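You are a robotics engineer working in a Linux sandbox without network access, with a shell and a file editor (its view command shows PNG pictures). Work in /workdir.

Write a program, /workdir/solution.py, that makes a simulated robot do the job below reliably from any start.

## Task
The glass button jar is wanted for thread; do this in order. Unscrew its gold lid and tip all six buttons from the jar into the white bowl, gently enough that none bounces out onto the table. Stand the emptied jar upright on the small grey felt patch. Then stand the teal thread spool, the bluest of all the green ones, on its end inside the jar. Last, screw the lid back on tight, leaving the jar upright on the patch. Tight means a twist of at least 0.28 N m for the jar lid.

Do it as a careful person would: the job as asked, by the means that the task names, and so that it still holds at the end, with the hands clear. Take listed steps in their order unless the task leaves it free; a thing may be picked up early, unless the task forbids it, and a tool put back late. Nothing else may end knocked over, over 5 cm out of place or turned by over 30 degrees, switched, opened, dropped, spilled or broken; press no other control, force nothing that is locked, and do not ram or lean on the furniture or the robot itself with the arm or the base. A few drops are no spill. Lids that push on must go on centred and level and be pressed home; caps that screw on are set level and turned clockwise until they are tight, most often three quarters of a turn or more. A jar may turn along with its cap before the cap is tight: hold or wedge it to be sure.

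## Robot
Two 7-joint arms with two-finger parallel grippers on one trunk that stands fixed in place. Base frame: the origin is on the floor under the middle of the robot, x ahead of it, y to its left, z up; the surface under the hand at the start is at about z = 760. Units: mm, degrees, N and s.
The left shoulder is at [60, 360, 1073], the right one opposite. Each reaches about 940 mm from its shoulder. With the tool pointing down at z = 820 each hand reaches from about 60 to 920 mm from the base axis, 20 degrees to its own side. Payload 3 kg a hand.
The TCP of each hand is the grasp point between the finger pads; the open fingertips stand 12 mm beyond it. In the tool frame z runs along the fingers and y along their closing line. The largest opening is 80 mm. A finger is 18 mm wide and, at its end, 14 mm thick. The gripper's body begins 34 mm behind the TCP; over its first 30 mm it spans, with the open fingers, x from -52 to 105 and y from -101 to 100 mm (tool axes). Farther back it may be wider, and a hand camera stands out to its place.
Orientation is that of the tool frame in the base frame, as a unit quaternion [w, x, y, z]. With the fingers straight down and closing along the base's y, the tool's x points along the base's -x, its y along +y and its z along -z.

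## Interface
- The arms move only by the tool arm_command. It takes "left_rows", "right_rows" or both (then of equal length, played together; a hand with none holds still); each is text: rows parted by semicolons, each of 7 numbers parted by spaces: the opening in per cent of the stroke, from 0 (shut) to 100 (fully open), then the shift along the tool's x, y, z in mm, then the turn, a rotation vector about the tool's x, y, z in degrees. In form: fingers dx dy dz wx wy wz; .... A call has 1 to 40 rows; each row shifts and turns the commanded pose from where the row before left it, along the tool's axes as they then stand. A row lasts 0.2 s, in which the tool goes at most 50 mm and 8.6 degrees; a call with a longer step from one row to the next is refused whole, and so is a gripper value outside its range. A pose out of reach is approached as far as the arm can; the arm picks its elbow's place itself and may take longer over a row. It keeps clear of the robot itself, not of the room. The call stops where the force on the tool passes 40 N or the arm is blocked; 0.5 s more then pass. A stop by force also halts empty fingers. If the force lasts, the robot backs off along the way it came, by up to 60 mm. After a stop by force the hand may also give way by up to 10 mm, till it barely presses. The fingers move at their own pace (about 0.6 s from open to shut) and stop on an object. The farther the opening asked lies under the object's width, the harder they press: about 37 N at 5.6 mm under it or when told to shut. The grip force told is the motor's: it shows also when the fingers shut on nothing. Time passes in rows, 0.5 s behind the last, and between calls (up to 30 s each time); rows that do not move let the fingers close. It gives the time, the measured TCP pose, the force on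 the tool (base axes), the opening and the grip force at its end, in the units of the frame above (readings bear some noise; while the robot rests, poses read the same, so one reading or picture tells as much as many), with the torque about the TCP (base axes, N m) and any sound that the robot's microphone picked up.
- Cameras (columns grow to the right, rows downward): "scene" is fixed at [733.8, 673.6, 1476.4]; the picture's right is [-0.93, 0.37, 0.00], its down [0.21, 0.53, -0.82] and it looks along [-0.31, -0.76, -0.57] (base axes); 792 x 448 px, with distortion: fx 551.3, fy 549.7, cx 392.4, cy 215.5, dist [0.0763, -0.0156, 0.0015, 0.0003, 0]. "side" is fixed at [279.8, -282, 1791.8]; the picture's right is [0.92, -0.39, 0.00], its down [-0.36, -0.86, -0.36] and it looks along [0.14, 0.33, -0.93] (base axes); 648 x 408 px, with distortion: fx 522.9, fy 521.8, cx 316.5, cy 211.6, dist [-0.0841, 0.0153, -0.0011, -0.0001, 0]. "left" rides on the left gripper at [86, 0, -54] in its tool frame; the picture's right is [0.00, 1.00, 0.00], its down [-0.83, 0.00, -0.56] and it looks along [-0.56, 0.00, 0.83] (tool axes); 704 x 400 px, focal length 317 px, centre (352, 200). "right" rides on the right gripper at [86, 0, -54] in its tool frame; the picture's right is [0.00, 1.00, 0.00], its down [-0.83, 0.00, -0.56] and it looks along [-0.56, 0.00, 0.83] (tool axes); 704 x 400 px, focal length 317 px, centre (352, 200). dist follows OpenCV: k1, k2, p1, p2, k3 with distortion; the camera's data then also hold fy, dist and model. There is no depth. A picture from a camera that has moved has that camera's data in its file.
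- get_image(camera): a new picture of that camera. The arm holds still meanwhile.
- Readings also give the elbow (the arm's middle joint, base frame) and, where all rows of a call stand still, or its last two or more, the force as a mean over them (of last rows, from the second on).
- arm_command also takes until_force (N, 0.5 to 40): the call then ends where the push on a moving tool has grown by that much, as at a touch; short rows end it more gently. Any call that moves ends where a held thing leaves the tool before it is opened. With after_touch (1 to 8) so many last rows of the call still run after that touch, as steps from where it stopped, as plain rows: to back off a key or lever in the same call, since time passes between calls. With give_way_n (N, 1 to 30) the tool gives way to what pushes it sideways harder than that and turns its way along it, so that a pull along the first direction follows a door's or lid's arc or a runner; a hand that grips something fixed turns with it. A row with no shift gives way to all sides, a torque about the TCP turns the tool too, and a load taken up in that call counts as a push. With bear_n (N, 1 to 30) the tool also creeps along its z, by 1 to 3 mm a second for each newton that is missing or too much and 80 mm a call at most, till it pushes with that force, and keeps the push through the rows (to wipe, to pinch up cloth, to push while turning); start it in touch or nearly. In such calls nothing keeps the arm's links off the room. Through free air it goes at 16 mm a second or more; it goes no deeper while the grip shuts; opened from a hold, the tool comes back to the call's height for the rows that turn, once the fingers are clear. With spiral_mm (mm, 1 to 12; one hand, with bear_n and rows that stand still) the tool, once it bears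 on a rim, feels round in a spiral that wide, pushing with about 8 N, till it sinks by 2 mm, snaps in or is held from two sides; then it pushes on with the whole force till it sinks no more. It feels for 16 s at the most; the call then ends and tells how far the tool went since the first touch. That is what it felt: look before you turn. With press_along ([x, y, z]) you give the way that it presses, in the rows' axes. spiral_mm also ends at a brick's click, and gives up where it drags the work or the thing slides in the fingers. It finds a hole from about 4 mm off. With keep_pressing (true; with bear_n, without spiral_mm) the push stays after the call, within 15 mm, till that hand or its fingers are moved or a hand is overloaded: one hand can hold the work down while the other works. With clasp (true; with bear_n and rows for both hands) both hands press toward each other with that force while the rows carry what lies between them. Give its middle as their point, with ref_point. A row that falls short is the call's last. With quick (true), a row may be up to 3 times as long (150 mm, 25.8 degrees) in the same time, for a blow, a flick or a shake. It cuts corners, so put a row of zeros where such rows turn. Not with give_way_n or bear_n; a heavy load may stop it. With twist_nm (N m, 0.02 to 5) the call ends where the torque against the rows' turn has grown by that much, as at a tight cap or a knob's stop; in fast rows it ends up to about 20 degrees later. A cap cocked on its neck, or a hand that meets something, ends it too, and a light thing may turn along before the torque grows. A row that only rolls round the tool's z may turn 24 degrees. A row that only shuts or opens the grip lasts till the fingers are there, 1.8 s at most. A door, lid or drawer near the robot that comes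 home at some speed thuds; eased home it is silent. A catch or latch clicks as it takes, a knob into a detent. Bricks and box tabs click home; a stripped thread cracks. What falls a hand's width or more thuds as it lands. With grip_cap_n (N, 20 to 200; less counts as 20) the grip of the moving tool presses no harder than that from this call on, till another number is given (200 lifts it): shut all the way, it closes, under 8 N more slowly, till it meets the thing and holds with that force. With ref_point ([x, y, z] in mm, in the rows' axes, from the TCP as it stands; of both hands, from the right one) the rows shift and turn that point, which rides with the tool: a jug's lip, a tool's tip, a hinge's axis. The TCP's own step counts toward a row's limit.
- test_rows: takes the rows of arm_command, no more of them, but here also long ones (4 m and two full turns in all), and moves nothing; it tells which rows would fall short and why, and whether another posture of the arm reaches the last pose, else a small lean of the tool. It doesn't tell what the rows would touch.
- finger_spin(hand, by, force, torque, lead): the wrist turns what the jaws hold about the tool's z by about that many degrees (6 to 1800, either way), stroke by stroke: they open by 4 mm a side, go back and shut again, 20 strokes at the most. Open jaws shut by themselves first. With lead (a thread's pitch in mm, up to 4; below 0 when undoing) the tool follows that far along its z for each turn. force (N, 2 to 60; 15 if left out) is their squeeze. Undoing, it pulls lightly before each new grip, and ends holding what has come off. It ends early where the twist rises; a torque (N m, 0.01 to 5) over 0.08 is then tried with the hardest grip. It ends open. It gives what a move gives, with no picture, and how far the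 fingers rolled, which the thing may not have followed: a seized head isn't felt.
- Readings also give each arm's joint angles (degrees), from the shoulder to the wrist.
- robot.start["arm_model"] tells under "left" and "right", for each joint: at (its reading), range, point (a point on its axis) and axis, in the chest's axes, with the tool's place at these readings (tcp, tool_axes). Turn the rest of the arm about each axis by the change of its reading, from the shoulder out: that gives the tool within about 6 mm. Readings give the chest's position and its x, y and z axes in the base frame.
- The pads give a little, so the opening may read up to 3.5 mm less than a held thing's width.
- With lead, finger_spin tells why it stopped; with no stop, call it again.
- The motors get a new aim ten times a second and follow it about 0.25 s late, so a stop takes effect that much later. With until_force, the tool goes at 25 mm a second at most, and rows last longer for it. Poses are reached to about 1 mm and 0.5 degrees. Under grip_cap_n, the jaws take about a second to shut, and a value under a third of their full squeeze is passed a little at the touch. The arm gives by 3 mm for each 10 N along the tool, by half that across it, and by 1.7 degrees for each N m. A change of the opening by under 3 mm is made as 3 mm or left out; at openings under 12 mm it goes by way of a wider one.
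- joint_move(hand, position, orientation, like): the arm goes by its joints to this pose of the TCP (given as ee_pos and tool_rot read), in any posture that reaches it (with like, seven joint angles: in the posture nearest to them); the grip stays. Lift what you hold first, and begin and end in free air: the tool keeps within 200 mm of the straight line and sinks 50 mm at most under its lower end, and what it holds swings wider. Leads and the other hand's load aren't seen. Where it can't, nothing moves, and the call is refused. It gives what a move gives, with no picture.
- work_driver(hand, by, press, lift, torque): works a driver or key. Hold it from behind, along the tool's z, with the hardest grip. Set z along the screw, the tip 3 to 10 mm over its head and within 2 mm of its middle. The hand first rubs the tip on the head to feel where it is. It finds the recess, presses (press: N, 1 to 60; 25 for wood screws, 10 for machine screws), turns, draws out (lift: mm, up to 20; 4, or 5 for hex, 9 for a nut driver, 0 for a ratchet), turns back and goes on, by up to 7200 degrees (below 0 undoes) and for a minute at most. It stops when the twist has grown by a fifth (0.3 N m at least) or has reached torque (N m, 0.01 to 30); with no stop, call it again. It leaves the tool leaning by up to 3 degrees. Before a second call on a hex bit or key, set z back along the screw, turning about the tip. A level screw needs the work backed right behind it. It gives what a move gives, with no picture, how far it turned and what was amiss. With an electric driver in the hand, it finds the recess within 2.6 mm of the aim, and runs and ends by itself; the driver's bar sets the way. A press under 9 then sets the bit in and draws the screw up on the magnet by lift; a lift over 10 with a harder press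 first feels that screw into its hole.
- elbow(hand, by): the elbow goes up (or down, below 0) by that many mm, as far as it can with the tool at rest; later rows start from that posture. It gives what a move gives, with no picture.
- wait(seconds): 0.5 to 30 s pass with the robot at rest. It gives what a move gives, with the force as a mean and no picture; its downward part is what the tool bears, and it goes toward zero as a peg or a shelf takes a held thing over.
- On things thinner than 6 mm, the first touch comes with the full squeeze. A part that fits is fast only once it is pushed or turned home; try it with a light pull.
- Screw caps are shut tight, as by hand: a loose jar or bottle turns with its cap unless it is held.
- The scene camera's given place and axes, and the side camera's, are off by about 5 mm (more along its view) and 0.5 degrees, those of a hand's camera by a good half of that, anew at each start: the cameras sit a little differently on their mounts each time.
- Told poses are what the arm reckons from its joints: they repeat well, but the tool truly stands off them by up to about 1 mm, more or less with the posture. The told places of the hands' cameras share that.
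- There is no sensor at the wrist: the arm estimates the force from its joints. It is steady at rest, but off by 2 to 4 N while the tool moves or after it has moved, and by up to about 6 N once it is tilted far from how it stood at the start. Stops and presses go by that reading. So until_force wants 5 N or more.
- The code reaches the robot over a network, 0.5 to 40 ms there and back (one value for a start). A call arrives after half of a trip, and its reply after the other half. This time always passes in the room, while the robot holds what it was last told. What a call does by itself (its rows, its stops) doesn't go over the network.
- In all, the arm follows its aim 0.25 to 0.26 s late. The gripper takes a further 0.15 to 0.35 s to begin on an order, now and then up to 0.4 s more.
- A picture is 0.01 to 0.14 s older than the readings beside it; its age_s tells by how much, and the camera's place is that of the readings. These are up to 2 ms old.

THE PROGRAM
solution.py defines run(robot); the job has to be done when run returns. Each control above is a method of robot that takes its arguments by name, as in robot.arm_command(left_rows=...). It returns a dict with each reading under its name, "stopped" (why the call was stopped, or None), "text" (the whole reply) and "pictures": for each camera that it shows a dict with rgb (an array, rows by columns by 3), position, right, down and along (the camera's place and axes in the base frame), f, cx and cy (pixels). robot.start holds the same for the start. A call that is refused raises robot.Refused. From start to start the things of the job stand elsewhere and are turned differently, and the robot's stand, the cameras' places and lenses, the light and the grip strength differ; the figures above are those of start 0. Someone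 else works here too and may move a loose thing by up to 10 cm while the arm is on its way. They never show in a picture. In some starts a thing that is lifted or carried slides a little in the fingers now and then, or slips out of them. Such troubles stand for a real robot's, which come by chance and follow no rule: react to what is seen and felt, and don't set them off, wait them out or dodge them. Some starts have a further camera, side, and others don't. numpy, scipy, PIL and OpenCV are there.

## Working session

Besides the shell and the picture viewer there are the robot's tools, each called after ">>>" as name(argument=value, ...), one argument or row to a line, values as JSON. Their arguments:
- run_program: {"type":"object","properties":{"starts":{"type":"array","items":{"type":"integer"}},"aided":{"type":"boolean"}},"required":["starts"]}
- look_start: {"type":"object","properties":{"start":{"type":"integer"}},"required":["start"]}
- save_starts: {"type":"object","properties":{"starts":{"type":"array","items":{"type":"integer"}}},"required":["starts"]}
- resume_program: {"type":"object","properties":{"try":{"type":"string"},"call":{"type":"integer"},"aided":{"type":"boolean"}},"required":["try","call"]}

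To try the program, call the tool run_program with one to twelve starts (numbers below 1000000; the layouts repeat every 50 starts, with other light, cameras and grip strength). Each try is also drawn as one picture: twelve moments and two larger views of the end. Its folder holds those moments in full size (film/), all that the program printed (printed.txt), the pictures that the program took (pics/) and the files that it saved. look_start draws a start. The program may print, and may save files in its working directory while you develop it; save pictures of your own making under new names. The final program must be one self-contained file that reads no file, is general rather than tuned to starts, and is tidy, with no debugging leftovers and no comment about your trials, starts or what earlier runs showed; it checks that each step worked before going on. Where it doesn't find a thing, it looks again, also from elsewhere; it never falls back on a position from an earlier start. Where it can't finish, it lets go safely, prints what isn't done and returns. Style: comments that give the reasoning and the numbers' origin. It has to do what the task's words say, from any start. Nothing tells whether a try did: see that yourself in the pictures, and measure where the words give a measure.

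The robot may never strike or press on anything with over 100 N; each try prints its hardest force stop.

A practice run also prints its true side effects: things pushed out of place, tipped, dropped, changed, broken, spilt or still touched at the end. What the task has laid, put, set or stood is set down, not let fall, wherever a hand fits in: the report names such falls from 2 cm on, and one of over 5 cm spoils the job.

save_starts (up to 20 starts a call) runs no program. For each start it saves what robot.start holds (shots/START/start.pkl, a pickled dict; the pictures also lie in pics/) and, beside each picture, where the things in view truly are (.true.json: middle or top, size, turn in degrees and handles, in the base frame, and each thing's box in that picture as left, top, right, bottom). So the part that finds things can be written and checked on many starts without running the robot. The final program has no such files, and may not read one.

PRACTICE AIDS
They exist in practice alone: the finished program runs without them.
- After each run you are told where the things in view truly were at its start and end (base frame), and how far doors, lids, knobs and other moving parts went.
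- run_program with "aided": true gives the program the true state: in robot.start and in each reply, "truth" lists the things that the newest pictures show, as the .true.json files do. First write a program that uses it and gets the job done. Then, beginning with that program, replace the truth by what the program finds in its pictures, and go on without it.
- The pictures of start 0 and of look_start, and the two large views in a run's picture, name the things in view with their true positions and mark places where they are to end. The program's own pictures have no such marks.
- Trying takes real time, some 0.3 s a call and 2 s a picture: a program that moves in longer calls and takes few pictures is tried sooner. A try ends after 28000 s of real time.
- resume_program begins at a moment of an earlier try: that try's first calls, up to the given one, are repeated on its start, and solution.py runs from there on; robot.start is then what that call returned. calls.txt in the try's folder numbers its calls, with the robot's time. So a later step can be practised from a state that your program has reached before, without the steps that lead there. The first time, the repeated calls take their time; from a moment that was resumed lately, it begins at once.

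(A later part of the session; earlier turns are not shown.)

```bash
cd /workdir && cat src/e_see.py
```

```text
# ---------------------------------------------------------------- finding things

def ramp(value, zero, one):
    return ((value - zero) / (one - zero)).clip(0, 1)


def goldness(shot):
    """The gold measures 0.4 to 0.8 in yellow, the jar's cream label and the floor under 0.25."""
    _, yellow, green = shot.tones(0.8)
    return ramp(yellow, 0.15, 0.45) * ramp(green, -0.42, -0.28) * ramp(green, 0.2, 0.08)


def greens(shot, sigma):
    """How surely a pixel is green thread, and how blue that green is (0 none, 1 cyan)."""
    r, g, b = blur(shot.rgb, sigma).transpose(2, 0, 1)
    green = ramp(np.log((g + 8) / (r + 8)), 0.15, 0.5) * (g > 0.95 * b)
    return green, (b - r) / np.maximum(g - r, 6)


def tealness(shot):
    """The teal thread measures about 0.7 in blueness, the other greens 0.25 to 0.46."""
    return greens(shot, 0.8)[0] * ramp(greens(shot, 1.5)[1], 0.45, 0.6)


def circle(radius, z=0.0):
    a = np.linspace(0, 2 * np.pi, 60, endpoint=False)
    return np.column_stack([radius * np.cos(a), radius * np.sin(a), np.full(60, z)])


# Points whose hull is each thing's outline, in its own frame. The lid's origin is the middle of its
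# top, the jar's that of its base, the spool's its centre with z along the core.
LID_SHAPE = np.vstack([circle(LID_R), circle(LID_R, -LID_H)])
CAPPED_SHAPE = np.vstack([circle(LID_R), circle(LID_R - 0.5, RING_H - LID_TOP)])
RING_SHAPE = circle(RING_R, RING_H)
SPOOL_SHAPE = np.vstack([circle(SPOOL_R - inset, end * (SPOOL_L / 2 - 1.5 + inset))
                         for end in (-1, 1) for inset in (0, 1.5)])
FELT_SHAPE = np.array([(a * FELT_SIZE[0] / 2, b * FELT_SIZE[1] / 2, 0) for a in (-1, 1) for b in (-1, 1)])


def outline(shot, points):
    """Sides of the convex outline of points in the picture: starts, vectors, outward normals."""
    uv = shot.project(points)
    corners = uv[cv2.convexHull(uv.astype(np.float32), returnPoints=False)[:, 0]]
    sides = np.roll(corners, -1, 0) - corners
    return corners, sides, unit(sides[:, ::-1] * (1, -1))


def fit_outline(views, shape, T, slack, search, ridge=False):
    """Move a shape from the pose T until its outline lies on the edge of a score image.

    views are (shot, score) pairs, with the score high inside the thing, or along a thin ridge.
    slack is how far each of the shifts along, and turns about, the base axes may be expected to go.
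    search is how many mm off the outline may be. Gives the pose and the share of the visible
    outline that was found.
    """
    def placed(x):
        x = x * slack
        return pose(T[:3, 3] + x[:3], turn(x[3:], 1) @ T[:3, :3])

    def offsets(x):
        points = shape @ placed(x)[:3, :3].T + placed(x)[:3, 3]
        parts = []
        for (shot, _), edge in zip(views, edges):
            corners, _, normals = outline(shot, points)
            parts.append((edge @ normals.T - (corners * normals).sum(1)).max(1))
        return np.concatenate(parts)

    def misfit(x):
        # Edges far off the outline belong to something else and count less and less. Neighbouring
        # edge points err together, so all of them count as about a dozen good to a pixel.
        d = offsets(x) / spread
        return np.append(0.3 * spread * np.sign(d) * np.sqrt(np.log1p(d * d)), x)

    slack, x = np.array(slack, float), np.zeros(6)
    for width in (search, search, search / 2, search / 4, 0):
        edges, tried = [], 0
        for shot, score in views:
            corners, sides, normals = outline(shot, shape @ placed(x)[:3, :3].T + placed(x)[:3, 3])
            ends = np.cumsum(np.linalg.norm(sides, axis=1))
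            along = (np.arange(150) + 0.5) * ends[-1] / 150
            i = np.searchsorted(ends, along)
            spots = corners[i] + sides[i] - unit(sides[i]) * (ends[i] - along)[:, None]
            per_mm = shot.focal[0] / max((placed(x)[:3, :3] @ shape.mean(0) + placed(x)[:3, 3] - shot.place)
                                         @ shot.frame[:3, 2], 30)
            reach = 4 + width * per_mm
            t = np.arange(-reach, reach + 0.1, 0.25)
            profiles = sample(score, spots[:, None] + t[:, None] * normals[i][:, None])
            if ridge:   # matched to the ring's 3 mm wire
                response = ndimage.gaussian_filter1d(profiles, 4 * max(per_mm, 1), axis=1)
            else:       # a full step comes out near 1
                response = -16 * ndimage.gaussian_filter1d(profiles, 4, axis=1, order=1)
            best = (response * np.exp(-0.5 * (t / reach) ** 2)).argmax(1)
            edge = spots + t[best, None] * normals[i]
            shown = sample(shot.shown, np.stack([spots, edge])).min(0) > 0.99
            found = shown & (response[np.arange(150), best] > 0.15) & (abs(t[best]) < reach - 0.5)
            edges.append(edge[found])
            tried += shown.sum()
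        if sum(map(len, edges)) < 20:
            return T, 0.0
        spread = max(1.0, reach / 5)
        x = least_squares(misfit, x, diff_step=None, max_nfev=15).x
    return placed(x), (abs(offsets(x)) < max(1.5, 0.7 * per_mm)).sum() / max(tried, 50)


def correlate(image, kernel):
    return cv2.filter2D(image.astype(np.float32), -1, kernel.astype(np.float32), borderType=cv2.BORDER_CONSTANT)


def stencil(reach, scale):
    steps = scale * np.arange(-int(reach / scale), int(reach / scale) + 1)
    return np.meshgrid(steps, steps, indexing="ij")


def mean_under(values, valid, kernel):
    """Mean of the valid values under a kernel; hidden parts beyond two fifths count as zero."""
    return correlate(values * valid, kernel) / np.maximum(correlate(valid, kernel), 0.6 * kernel.sum())


def peak(score, points):
    i = np.unravel_index(score.argmax(), score.shape)
    return points[i], score[i]


ON_TABLE = (5, 5, 0.01, 0.01, 0.01, 0.01)   # slack of a thing that stands at a known height
ANY_HEIGHT = (5, 5, 10, 0.01, 0.01, 0.01)
ANY_WAY = (5, 5, 5, 8, 8, 8)


def find_lid(shot, z, near, reach, shape=LID_SHAPE, slack=ON_TABLE):
    """Pose of a gold lid whose top is at about the level z, or None."""
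    gold = goldness(shot)
    values, valid, points = shot.plan(gold, z, near, reach + 40, 2.0)
    radius = np.hypot(*stencil(40, 2.0))
    score = mean_under(values, valid, radius < LID_R - 2) - mean_under(values, valid, abs(radius - LID_R - 8) < 4)
    for _ in range(3):
        centre, match = peak(score, points)
        if match < 0.35:
            break
        T, share = fit_outline([(shot, gold)], shape, pose(centre), slack, 10)
        if share > 0.6:
            return T
        score[apart(points, centre) < 40] = 0
    return None


def find_ring(shot, base, near, reach, slack=ON_TABLE):
    """Pose of the open jar, standing at the level base, from the gold ring on its neck; or None."""
    gold = goldness(shot)
    values, valid, points = shot.plan(gold, base + RING_H, near, reach + 40, 1.5)
    off = np.hypot(*stencil(36, 1.5)) - RING_R
    wire, within, without = (mean_under(values, valid, abs(off - d) < 2) for d in (0, -7, 7))
    centre, match = peak(wire - np.maximum(within, without), points)
    T, share = fit_outline([(shot, gold)], RING_SHAPE, pose(at_height(centre, base)), slack, 6, ridge=True)
    return T if match > 0.1 and share > 0.55 else None


def slopes(shot, z, near, reach, scale):
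    """Plan view of the sharp edges (gradient per mm), of brightness and of colourfulness.

    Shadows have soft borders, and taking out the blurred gradient drops them.
    """
    light, yellow, green = shot.tones(0.7)
    values, valid, points = shot.plan(np.dstack([light, np.hypot(yellow, green)]), z, near, reach, scale)
    light, colour = values.transpose(2, 0, 1)
    dx, dy = np.gradient(blur(light, 0.8) - blur(light, 3), scale)
    return dx, dy, light, blur(colour, 2), ndimage.binary_erosion(valid, iterations=2), points


def find_bowl(shot, near, reach):
    """Pose of the bowl's foot, or None, and its match. White on white, it shows by its rim."""
    dx, dy, light, colour, valid, points = slopes(shot, TABLE + BOWL_H, near, reach + 70, 1.5)
    if not valid.any():
        return None, 0.0
    weight = valid * (dx * dx + dy * dy) / (dx * dx + dy * dy + 0.003 ** 2)
    x, y = stencil(66, 1.5)
    radius = np.hypot(x, y)
    rim = abs(radius - BOWL_R + 1) < 2.5
    # Even multiples of the angle let dark-to-light and light-to-dark edges count alike, and three
    # of them make the match sharp in direction: a rim scores over 0.44, other things up to 0.3.
    score = sum(correlate(weight * wave(k * np.arctan2(dy, dx)), rim * wave(k * np.arctan2(y, x)))
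                for k in (2, 4, 6) for wave in (np.cos, np.sin)) / 3
    score /= np.maximum(correlate(valid, rim), 0.7 * rim.sum())
    white = (colour < 0.15) & (light > np.percentile(light[valid], 75) - 0.9)
    score *= ramp(mean_under(white, valid, abs(radius - 50) < 8), 0.3, 0.7)
    centre, match = peak(score * (points[..., 0] > GRID_ORIGIN[0] + 60), points)
    return pose(at_height(centre, TABLE)) if match > 0.36 else None, match


def find_felt(shot, near, reach):
    """Pose of the felt's top, or None, and its match: a dark, plain and colourless rectangle."""
    dx, dy, light, colour, valid, points = slopes(shot, TABLE + FELT_H, near, reach + 70, 2.0)
    size = np.sqrt(dx * dx + dy * dy + 0.015 ** 2)
    dx, dy = dx / size * valid, dy / size * valid
    grey = (colour < 0.2) * (size < 0.03)
    x, y = stencil(68, 2.0)
    best = (0, near, 0)
    for heading in range(0, 180, 4):
        u, v = toward(heading)[:2], toward(heading + 90)[:2]
        a, b = x * u[0] + y * u[1], x * v[0] + y * v[1]
        over_a, over_b = abs(a) - FELT_SIZE[0] / 2, abs(b) - FELT_SIZE[1] / 2
        border = abs(np.maximum(over_a, over_b)) < 2
        normal = np.where((over_a > over_b)[..., None], np.sign(a)[..., None] * u, np.sign(b)[..., None] * v)
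        score = ((correlate(dx, border * normal[..., 0]) + correlate(dy, border * normal[..., 1]))
                 / np.maximum(correlate(valid, border), 0.7 * border.sum()))
        centre, match = peak(score * mean_under(grey, valid, abs(np.maximum(over_a, over_b) + 9) < 4), points)
        best = max(best, (match, centre, heading), key=lambda b: b[0])
    match, centre, heading = best
    return pose(centre, turn(Z, heading)) if match > 0.55 else None, match


def bluest_green(shot, near, reach):
    """Middle of the bluest patch of green thread as wide as a spool, and its blueness."""
    green, blue = greens(shot, 1.0)
    values, valid, points = shot.plan(np.dstack([green, green * blue]), TABLE + 25, near, reach + 15, 2.0)
    patch = np.hypot(*stencil(12, 2.0)) < 12
    share = mean_under(values[..., 0], valid, patch)
    return peak(mean_under(values[..., 1], valid, patch) / np.maximum(share, 0.5) * (share > 0.85), points)


def find_spool(shot, near, reach):
    """Pose of the teal spool, lying or standing on the table, or None."""
    centre, blueness = bluest_green(shot, near, reach)
    if blueness < 0.55:
        return None
    teal = tealness(shot)
    values, _, points = shot.plan(teal, TABLE + SPOOL_R, centre, 60, 1.0)
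    labels, _ = ndimage.label(ndimage.binary_opening(values > 0.5, iterations=4))
    patch = points[labels == max(labels[55:66, 55:66].max(), 1)]
    if len(patch) < 500:
        return None
    middle, lengthwise = patch.mean(0), np.linalg.eigh(np.cov(patch.T))[1][:, 2]
    lying = fit_outline([(shot, teal)], SPOOL_SHAPE, pose(middle, swing(Z, lengthwise)), (5, 5, 0.01, 0.01, 0.01, 15), 6)
    middle = shot.hit(shot.project(middle), TABLE + SPOOL_L / 2 + STUB)
    standing = fit_outline([(shot, teal)], SPOOL_SHAPE, pose(middle), ON_TABLE, 6)
    T, share = max(lying, standing, key=lambda fit: fit[1])
    return T if share > 0.45 else None


def bare_table(shot):
    """Mask of the table's bare top: the largest smooth and colourless stretch of the picture."""
    light, yellow, green = shot.tones(1.2)
    rough = np.hypot(*np.gradient(light)) > 0.022
    level = np.percentile(light[shot.shown > 0], 75)
    plain = ~rough & (np.hypot(yellow, green) < 0.16) & (light > level - 1.0) & (shot.shown > 0)
    # Specks are grain or stains; opening then cuts the leaks through faint outlines.
    labels, _ = ndimage.label(~plain, np.ones((3, 3)))
    plain |= np.bincount(labels.ravel())[labels] < 25
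    labels, _ = ndimage.label(ndimage.binary_opening(plain, np.hypot(*stencil(4, 1)) < 4.5))
    sizes = np.bincount(labels.ravel())
    sizes[0] = 0
    return labels == sizes.argmax()


def stereo_points(first, second):
    """Points that stand above the table, from two shots of which second is taken further right."""
    uv = np.dstack(np.indices(first.shown.shape)[::-1]) + 0.5
    ground = first.hit(uv, TABLE)
    # Laid over each other at the table's level, the shots differ only by the parallax of height.
    there = second.project(ground)
    pair = [np.log(rgb + 8) for rgb in (first.rgb, sample(second.rgb, there))]
    pair = [(128 + 70 * (blur(p, 0.8) - np.median(p))).clip(0, 255).astype(np.uint8) for p in pair]
    matcher = cv2.StereoSGBM_create(minDisparity=-4, numDisparities=96, blockSize=7, P1=1200, P2=6000,
                                    uniquenessRatio=15, speckleWindowSize=200, speckleRange=1)
    parallax = matcher.compute(*(np.pad(p, ((0, 0), (96, 4), (0, 0)), "edge") for p in pair))[:, 96:-4] / 16
    good = ((parallax > 0) & (first.shown > 0) & ~bare_table(first)
            & (sample(second.shown, there - np.dstack([parallax, 0 * parallax])) > 0.99))
    sight = ground[good] - first.place
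    base = np.linalg.norm(second.place - first.place)
    return first.place + sight / (1 + parallax[good] * (sight @ first.frame[:3, 2]) / (first.focal[0] * base))[:, None]


def clutter_map(pairs):
    """Height of whatever stands on each cell of the map, and the cells seen to be bare."""
    points = np.vstack([stereo_points(*pair) for pair in pairs])
    bare = np.zeros(GRID_SHAPE, bool)
    for shot in (shot for pair in pairs for shot in pair):
        table = bare_table(shot).astype(np.float32)
        bare |= sample(table, shot.project(grid_points())) > 0.99
        # A point through which some camera sees bare table is a false match.
        uv = shot.project(points).astype(int).clip(0, np.array(table.shape[::-1]) - 1)
        points = points[table[uv[:, 1], uv[:, 0]] == 0]
    cells = np.rint((points[:, :2] - GRID_ORIGIN) / CELL).astype(int)
    inside = ((cells >= 0) & (cells < GRID_SHAPE)).all(1)
    heights = np.zeros(GRID_SHAPE)
    np.maximum.at(heights, tuple(cells[inside].T), points[inside, 2] - TABLE)
    return np.where(bare, 0, np.maximum(ndimage.median_filter(heights, 3), 15)), bare


def obstacles_round(shot, spool):
    """Places at half a spool's height, near the teal one, where there is something else."""
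    green = greens(shot, 1.0)[0] > 0.5
    itself = ndimage.binary_dilation(shot.cover(SPOOL_SHAPE @ spool[:3, :3].T + spool[:3, 3]), iterations=3)
    # Contact shadows and cores border on the thread; they are not things of their own.
    other = ~bare_table(shot) & ~ndimage.binary_dilation(green, iterations=22)
    taken = ndimage.binary_opening((green & ~itself) | other, iterations=2)
    values, valid, points = shot.plan(taken.astype(np.float32), spool[2, 3], spool[:3, 3], 90, 1.5)
    return points[(values > 0.5) & valid]


def camera_correction(sightings):
    """The camera's true place in its told frame, from (told frame, pose) sightings of the lid.

    The lid stands still at a known height, so all that differs between the sightings is the
    camera's doing. The priors are the 3 mm and 0.3 degrees that the cameras are said to be off.
    Also gives the worst misfit in mm.
    """
    seen = [(told, np.linalg.inv(told) @ T[:, 3]) for told, T in sightings]

    def misfit(x):
        correction = pose(x[:3], turn(x[3:6], 1))
        tops = np.array([(told @ correction @ local)[:3] for told, local in seen])
        return np.concatenate([(tops - at_height(x[6:], TABLE + LID_TOP)).ravel() / 0.5, x[:3] / 3, x[3:6] / 0.3])

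    fit = least_squares(misfit, np.append(np.zeros(6), sightings[0][1][:2, 3]))
    return pose(fit.x[:3], turn(fit.x[3:6], 1)), 0.5 * abs(fit.fun[:-6]).max()
```

```bash
cd /workdir && sed -n 1,430p src/f_job.py
```

```text
# ---------------------------------------------------------------- how things are held

def ball_ring(radius, z, size, count=6):
    return np.column_stack([circle(radius, z)[::60 // count], np.full(count, size)])


# Balls that cover what is carried, in its own frame.
JAR_BALLS = np.vstack([ball_ring(20, 15, 14), ball_ring(20, 38, 14), ball_ring(20, 60, 14), ball_ring(13, 86, 14)])
LID_BALLS = ball_ring(19, -7.5, 8)
SPOOL_BALLS = np.array([(0, 0, z, SPOOL_R) for z in (-12, 0, 12)], float)
PAD = np.array([0.0, 0.0, 2.0])   # middle of the pads, which run from -8 to 12 along the tool's z
PAD_CORNERS = np.array([(x, 0, z) for x in (-9, 9) for z in (-8, 12)], float)
STROKE = 40      # the lid hand swings this far to either side of the holder's line
PITCH = 4.0      # mm that the lid rises in a full turn
TIGHT = 0.28     # N m, from the task


def carried(T, balls):
    return np.column_stack([balls[:, :3] @ T[:3, :3].T + T[:3, 3], balls[:, 3]])


def pads_at(point, R):
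    return pose(point - R @ PAD, R)


def side_hold(jar, heading, back=0.0):
    """The holder's pose: camera on top, fingers on the straight part of the jar.

    Pitched down by 8 degrees at this height, the box under the gripper clears the table by 8 mm;
    6 mm short of the axis, the gripper's body clears the glass.
    """
    return pose(jar + 53 * Z - (6 + back) * toward(heading), tool(heading + 180, -82))


def side_approach(jar, heading):
    return [moved(side_hold(jar, heading, 75), 60 * Z), side_hold(jar, heading, 75), side_hold(jar, heading)]


def top_hold(top, heading, lean=25):
    """A hold on the lid or the neck. Leaning by 25 degrees, the hand clears the holder's camera."""
    return pads_at(top - Z, tool(heading, lean))


def stroke(top, heading, start, end, rise=0.0):
    """The lid hand's poses from one angle to another, counted from the holder's line."""
    parts = np.linspace(0, 1, int(abs(end - start) / 5) + 2)
    return [top_hold(top + s * rise * Z, heading + 180 + start + s * (end - start)) for s in parts]


def lid_work(top, heading, start):
    """The lid hand's way down beside the holder's camera and through one stroke."""
    poses = stroke(top, heading, start, -start)
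    return [moved(poses[0], 80 * Z + 25 * toward(heading)), moved(poses[0], 35 * Z), *poses[::3], poses[-1]]


def pouring(bowl, heading, roll, held, tilts):
    """Tool poses that tip the jar toward heading, with its lip as low over the bowl as fits.

    held is the jar's pose in the tool frame, and roll says where on the jar's girth the hand is.
    """
    balls = np.vstack([JAR_BALLS, carried(np.linalg.inv(held), BALLS[LINK == 7, 1:])])
    jars, lifts = [], []
    for tilt in tilts:
        tip = turn(Z, heading) @ turn(Y, tilt)
        # The jar starts beside the bowl. Buttons leave the lip moving forward, so it ends 10 mm short.
        lip = bowl - np.interp(tilt, (0, 100), (100, 10)) * toward(heading)
        jars.append(pose(lip - tip @ (21, 0, JAR_H), tip @ turn(Z, roll)))
        x, y, z, size = carried(jars[-1], balls).T
        over = (np.hypot(x - bowl[0], y - bowl[1]) - BOWL_R + 3).clip(-50)
        rim = BOWL_H + np.sqrt(((size + 10) ** 2 - over ** 2).clip(0))
        floor = np.where(abs(over) < size + 10, np.maximum(rim, size), size + np.where(over < 0, 25, 12))
        lifts.append(max((TABLE + floor - z).max(), 42))
    # Smoothed upward, so that the jar does not bob.
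    lifts = ndimage.uniform_filter1d(ndimage.maximum_filter1d(lifts, 3), 3)
    return [moved(jar, lift * Z) @ np.linalg.inv(held) for jar, lift in zip(jars, lifts)]


def upright(held, R, origin):
    """Tool pose near the orientation R that has the held thing upright, its origin at origin."""
    R = swing(R @ held[:3, 2], Z) @ R
    return pose(origin - R @ held[:3, 3], R)


# ---------------------------------------------------------------- the job

class Job:
    def __init__(self, robot):
        self.world = World()
        readings = dict(robot.start)
        self.left, self.right = (Hand(robot, side, readings, self.world) for side in ("left", "right"))
        self.left.other, self.right.other = self.right, self.left
        self.jar = self.bowl = self.felt = self.lid = self.spool = None
        self.capped = True
        self.heading = None   # of the holder, while it holds the jar where that stands

    # ---- looking

    def rest(self, hand):
        """Out of the way: high up and outside the arm's own shoulder."""
        side = np.sign(hand.arm.shoulder[1])
        T = pose((300, 500 * side, 1150), tool(20 * side, -25))
        if np.linalg.norm(hand.pose[:3, 3] - T[:3, 3]) > 20:
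            hand.reach([[T]])

    def survey(self):
        """Look the table over with both cameras: where the job's things are, and what else is there."""
        pairs = []
        for x, lean in ((380, -19), (470, 0)):
            for hand, y in ((self.left, 260), (self.right, -260)):
                hand.fingers(80)
                hand.go(pose((x, y, 1160), tool(0, lean)), step=45)
                first = hand.shoot()
                hand.shift(45 * Y)
                pairs.append((first, hand.shoot()))
        views = [(shot, shot.hit(shot.centre, TABLE)) for shot, _ in pairs]
        lids = [find_lid(shot, TABLE + LID_TOP, middle, 480, CAPPED_SHAPE) for shot, middle in views]
        lid = next((T[:3, 3] for T in lids if T is not None), None)
        bowl, felt = (max((find(shot, middle, 480) for shot, middle in views[:2]), key=lambda f: f[1])[0]
                      for find in (find_bowl, find_felt))
        spool, blueness = max((bluest_green(shot, middle, 600) for shot, middle in views), key=lambda f: f[1])

        # The near looks need the clutter, and the clutter map needs the job's things taken out.
        heights, bare = clutter_map(pairs)
        seen = [p for p in (lid, spool) + tuple(T[:3, 3] for T in (bowl, felt) if T is not None) if p is not None]
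        self.world.set_clutter(heights * (grid_points()[..., 0] > min(p[0] for p in seen)))
        self.rest(self.right)
        self.jar = None if lid is None else at_height(lid, TABLE)
        self.see_jar()
        self.calibrate(self.left)
        self.bowl = None if bowl is None else bowl[:3, 3]
        self.felt = felt
        self.spool = pose(spool) if blueness > 0.58 else None
        self.see_felt()
        self.see_bowl()
        self.see_jar()

        points = grid_points()
        places = [(self.jar, JAR_R), (self.bowl, BOWL_R), (self.felt[:3, 3], 64)]
        # Only what lies beyond the nearest of the job's things is sure to be table and not floor.
        table = points[..., 0] > min(p[0] - 0.8 * radius for p, radius in places)
        own = np.any([apart(points, p) < radius + 22 for p, radius in places + [(p, 40) for p in seen if p is not spool]], 0)
        self.world.set_clutter(heights * (table & ~own))
        self.world.bare = ndimage.distance_transform_edt(np.pad(table & (bare | own), 1), CELL)[1:-1, 1:-1]
        self.rest(self.left)
        self.calibrate(self.right)
        self.rest(self.right)

    def calibrate(self, hand):
        """Measure where the hand's camera truly sits, by looking at the lid from three sides."""
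        for _ in range(3):
            top, sightings, headings = self.jar + LID_TOP * Z, [], list(range(0, 360, 20))
            for _ in range(3):
                try:
                    shot = hand.look(top, 145, (0, 20, -20), headings)
                except Trouble:
                    break
                shot.frame = shot.told
                T = find_lid(shot, top[2], top, 40, CAPPED_SHAPE, ANY_HEIGHT)
                if T is not None:
                    sightings.append((shot.told, T))
                used = heading_of(shot.told[:3, 0]) - 90
                headings = [h for h in headings if abs((h - used + 180) % 360 - 180) > 70]
            if len(sightings) > 1:
                correction, misfit = camera_correction(sightings)
                if misfit < 2:
                    hand.correction = correction
                    return
            self.see_jar(hand)   # the sightings disagree: the jar may have been moved meanwhile
        raise Trouble(f"the {hand.side} camera could not be checked")

    def locate(self, name, find, guess, z, distance, hand=None):
        """Pose of a thing, from a near look at where it was; failing that, from wider looks."""
        hand = hand or self.left
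        wide = ([] if guess is None else [guess]) + [(x, y) for x in (350, 580, 780) for y in (50, 330, -230)]
        for _ in range(len(wide) + 5):
            near = guess is not None
            if not near and not wide:
                break
            target = at_height(guess if near else wide.pop(0), z)
            try:
                shot = hand.look(target, distance if near else 340, (0, 15, -15, 30, -30))
            except Trouble:
                guess = None
                continue
            T = find(shot, target, 110 if near else 300)
            if near and T is not None and apart(T[:3, 3], target) < 25:
                self.shot = shot
                return T
            guess = None if T is None else T[:3, 3]
        raise Trouble(f"the {name} was not found")

    def on_felt(self, p, inset=0.0):
        """Whether p lies over the felt, at least inset mm from its edges."""
        if self.felt is None:
            return False
        local = self.felt[:3, :3].T @ (p - self.felt[:3, 3])
        return (abs(local[:2]) < np.array(FELT_SIZE) / 2 - inset).all()

    def set_jar(self, p):
        self.jar = at_height(p, TABLE + FELT_H * self.on_felt(p))
        self.world.things["jar"] = (self.jar, JAR_R, LID_TOP + 3)

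    def jar_in(self, shot, near, reach):
        """The standing jar in a picture, by its lid or else by the ring on its neck."""
        base = TABLE + FELT_H * self.on_felt(near)
        T = find_lid(shot, base + LID_TOP, near, reach, CAPPED_SHAPE, (5, 5, 3, 0.01, 0.01, 0.01))
        if T is not None and abs(T[2, 3] - base - LID_TOP) < 15:
            self.capped = True
            return moved(T, -LID_TOP * Z)
        T = find_ring(shot, base, near, reach, (5, 5, 1, 0.01, 0.01, 0.01))
        self.capped &= T is None
        return T

    def see_jar(self, hand=None):
        self.set_jar(self.locate("jar", self.jar_in, self.jar, TABLE + LID_TOP, 170, hand)[:3, 3])

    def see_bowl(self):
        self.bowl = self.locate("bowl", lambda *view: find_bowl(*view)[0], self.bowl, TABLE + BOWL_H, 300)[:3, 3]
        self.world.things["bowl"] = (self.bowl, BOWL_R, BOWL_H)

    def see_felt(self):
        guess = None if self.felt is None else self.felt[:3, 3]
        self.felt = self.locate("felt", lambda *view: find_felt(*view)[0], guess, TABLE, 290)

    def see_lid(self):
        def lying(shot, near, reach):
            T = find_lid(shot, TABLE + LID_H, near, reach, slack=(5, 5, 2, 0.01, 0.01, 0.01))
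            return T if T is not None and abs(T[2, 3] - TABLE - LID_H) < 8 else None

        self.set_lid(self.locate("lid", lying, self.lid, TABLE + LID_H, 190)[:3, 3])

    def set_lid(self, p):
        self.lid = at_height(p, TABLE + LID_H + FELT_H * self.on_felt(p))
        self.world.things["lid"] = (self.lid - LID_H * Z, LID_R, LID_H)

    def see_spool(self):
        guess = None if self.spool is None else self.spool[:3, 3]
        self.set_spool(self.locate("teal spool", find_spool, guess, TABLE + SPOOL_R, 200))

    def set_spool(self, T):
        self.spool = T
        self.world.things["spool"] = (at_height(T[:3, 3], TABLE), 30, 2 * (T[2, 3] - TABLE))

    def free_spots(self, near, radius, count=8):
        """Places on the bare table with so much room round them, the nearest first."""
        points = grid_points()
        room = self.world.bare.copy()
        for foot, size, _ in [*self.world.things.values(), (self.felt[:3, 3], 75, 0)]:
            room = np.minimum(room, apart(points, foot) - size)
        points = points[room > radius]
        spots = []
        while len(points) and len(spots) < count:
            spots.append(points[apart(points, near).argmin()])
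            points = points[apart(points, spots[-1]) > 60]
        return spots

    # ---- carrying

    def take(self, hand, name, T, balls, width):
        """Shut the fingers on a thing at the pose T, and from now on plan with it in the hand."""
        hand.fingers(0)
        if not hand.holds(width):
            raise Trouble(f"the {name} is not in the fingers")
        hand.held = np.linalg.inv(hand.pose) @ T
        hand.held[1, 3] = 0   # the fingers have centred it between them
        hand.load, hand.width, hand.cargo = carried(hand.held, balls), width, name
        self.world.things.pop(name, None)

    def descend(self, hand, T, spare=1.0):
        """Feel down onto a hold. Something in the way ends that well short of it."""
        if hand.feel(T, step=4) and np.linalg.norm(hand.pose[:3, 3] - T[:3, 3]) > spare:
            raise Trouble(f"the {hand.side} hand met something")
        if np.linalg.norm(hand.pose[:3, 3] - T[:3, 3]) < 4 and spare <= 1:
            hand.go(T)

    def set_down(self, hand, T):
        """Lower what the hand holds until it rests, at about the tool pose T, and let go."""
        hand.go(moved(T, 15 * Z), step=15)
        if not hand.feel(moved(T, -15 * Z), step=1.5, force=5):
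            raise Trouble(f"the {hand.cargo} found nothing to stand on")
        where = hand.pose @ hand.held
        {"jar": self.set_jar, "lid": self.set_lid}.get(hand.cargo, lambda p: self.set_spool(where))(where[:3, 3])
        hand.fingers(min(80, hand.width + 25))

    def level_paths(self, hand, goals):
        """Ways to each goal that keep the load upright: up, over and round, down. Low ones first."""
        here, paths = hand.pose, []
        for goal in goals:
            spin = (heading_of(goal[:3, 1]) - heading_of(here[:3, 1]) + 180) % 360 - 180
            for lift in (0, 45, 95):
                z = max(here[2, 3], goal[2, 3]) + lift
                start, end = (pose(at_height(T[:3, 3], z), T[:3, :3]) for T in (here, goal))
                for angle in [spin] + [spin - 360 * np.sign(spin)] * (abs(spin) > 120):
                    middle = pose((start[:3, 3] + end[:3, 3]) / 2, turn(Z, angle / 2) @ here[:3, :3])
                    paths.append((goal, lift, [start, middle, end, goal]))
        return paths

    def carry_jar(self, hand, places):
        """Carry the jar upright and low to the handiest of these places, and stand it there."""
        R = hand.pose[:3, :3]
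        stands = [upright(hand.held, turn(Z, a) @ R, p) for p in places for a in range(-180, 180, 15)]
        paths = self.level_paths(hand, [moved(T, 22 * Z) for T in stands])
        ranked = hand.rank([path + [moved(goal, -15 * Z)] for goal, _, path in paths], from_here=True)
        for _, i, _ in sorted(ranked, key=lambda r: r[0] + paths[r[1]][1] / 60)[:12]:
            goal, _, path = paths[i]
            if hand.can_follow(path + [moved(goal, -22 * Z)]):
                hand.go(*path, step=18, twist=5)
                if hand is self.right:
                    self.see_jar_in_hand()
                T = upright(hand.held, goal[:3, :3], at_height((goal @ hand.held)[:3, 3], goal[2, 3] - 22 + (goal[:3, :3] @ hand.held[:3, 3])[2]))
                self.set_down(hand, T)
                return True
        return False

    # ---- the jar

    def holds(self, jar, with_lid):
        """Ways to hold the jar from the side, best first; with_lid, the left must reach its top too."""
        right, left = self.right, self.left
        headings, ways = range(-180, 180, 10), []
        parked = left.rank([[pose((300, 500, 1150), tool(20, -25))]], skip=("jar",))
        for cost, i, way in right.rank([side_approach(jar, h) for h in headings], skip=("jar",),
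                                       other_q=parked[0][2][0] if parked else None)[:14]:
            if with_lid:
                work = left.rank([lid_work(jar + LID_TOP * Z, headings[i], -STROKE)], skip=("jar",),
                                 other_q=way[-1], paired=True)
                cost += work[0][0] if work else np.inf
            if np.isfinite(cost):
                ways.append((cost, headings[i], way[0]))
        return sorted(ways, key=lambda w: w[0])

    def hold_jar(self, with_lid):
        """Take the standing jar from the side with the right hand."""
        right = self.right
        self.rest(right)
        self.see_jar()
        ways = self.holds(self.jar, with_lid)
        if not ways:
            self.shift_jar(self.workplaces(self.jar))
            self.see_jar()
            ways = self.holds(self.jar, with_lid)
        self.rest(self.left)
        right.fingers(80)
        for _, heading, posture in ways[:4]:
            path = side_approach(self.jar, heading)
            try:
                right.travel(posture, path[0])
            except Trouble:
                continue
            if right.can_follow(path[1:]):
                break
        else:
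            raise Trouble("the jar cannot be held")
        # The open fingers have 8 mm to spare on each side, so look once more at each stage.
        for back in (75, 40, 0):
            T = self.jar_in(right.shoot(), self.jar, 60)
            if T is None or apart(T[:3, 3], self.jar) > 30:
                raise Trouble("the jar is no longer where it was")
            self.set_jar(T[:3, 3])
            if back:
                right.go(side_hold(self.jar, heading, back), step=15)
        self.heading = heading
        self.descend(right, side_hold(self.jar, heading))
        self.take(right, "jar", pose(self.jar), JAR_BALLS, 2 * JAR_R)
        self.set_jar((right.pose @ right.held)[:3, 3])

    def release_jar(self):
        """Open the holder and draw it back the way it came."""
        right = self.right
        right.fingers(80)
        back = unit(at_height(-right.pose[:3, 2], 0))
        right.go(moved(right.pose, 75 * back + 3 * Z), moved(right.pose, 75 * back + 60 * Z), step=15)
        self.heading = None

    def see_jar_in_hand(self):
        """A carried jar may have slid or swung in the fingers; the ring on its neck shows that."""
        right = self.right
        shot = right.shoot()
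        T, share = fit_outline([(shot, goldness(shot))], RING_SHAPE - RING_H * Z,
                               right.pose @ right.held @ pose(RING_H * Z), ANY_WAY, 10, ridge=True)
        if not right.holds(2 * JAR_R):
            raise Trouble("the jar slipped")
        if share > 0.5:
            right.held = np.linalg.inv(right.pose) @ T @ pose(-RING_H * Z)
            right.load = carried(right.held, JAR_BALLS)

    def workplaces(self, near):
        """Free places, near the given one, where both hands can work on the jar."""
        jar = self.world.things.pop("jar", None)
        toward_holder = unit(at_height(self.right.arm.shoulder - near, 0))
        middle = near + max(0, apart(near, self.right.arm.shoulder) - 760) * toward_holder
        spots = [p for p in self.free_spots(middle, JAR_R + 40, 10) if self.holds(p, True)][:4]
        if jar:
            self.world.things["jar"] = jar
        return spots

    def shift_jar(self, places):
        """Move the jar with the left hand, by its lid or neck, where the right cannot do it."""
        left = self.left
        top = self.jar + (LID_TOP if self.capped else JAR_H + 0.5) * Z
        holds = [top_hold(top, h, lean) for h in range(-180, 180, 30) for lean in (25, 10)]
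        left.fingers(80)
        T = holds[left.reach([[moved(T, 80 * Z), T] for T in holds], skip=("jar",))]
        was, seen = self.jar, self.jar_in(left.shoot(), self.jar, 60)
        if seen is None or apart(seen[:3, 3], was) > 15:
            raise Trouble("the jar is no longer where it was")
        self.set_jar(seen[:3, 3])
        T = moved(T, self.jar - was)
        left.go(moved(T, 30 * Z))
        self.descend(left, T)
        self.take(left, "jar", pose(self.jar), JAR_BALLS, 2 * LID_R if self.capped else 48)
        left.shift(22 * Z, step=8)
        if not self.carry_jar(left, places):
            raise Trouble("the jar cannot be carried there")
        left.shift(70 * Z)

    # ---- step 1: the lid comes off

    def lid_hand_down(self, start):
        """Bring the left hand over the held jar, at the angle where its strokes begin."""
        self.left.reach([lid_work(self.jar + LID_TOP * Z, self.heading, start)], skip=("jar",), paired=True)

    def open_jar(self):
        left = self.left
        self.rest(self.right)
        self.see_jar()
        if not self.capped:   # the lid came off in an earlier attempt
            return self.see_lid()
        self.hold_jar(with_lid=True)
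        left.fingers(80)
```

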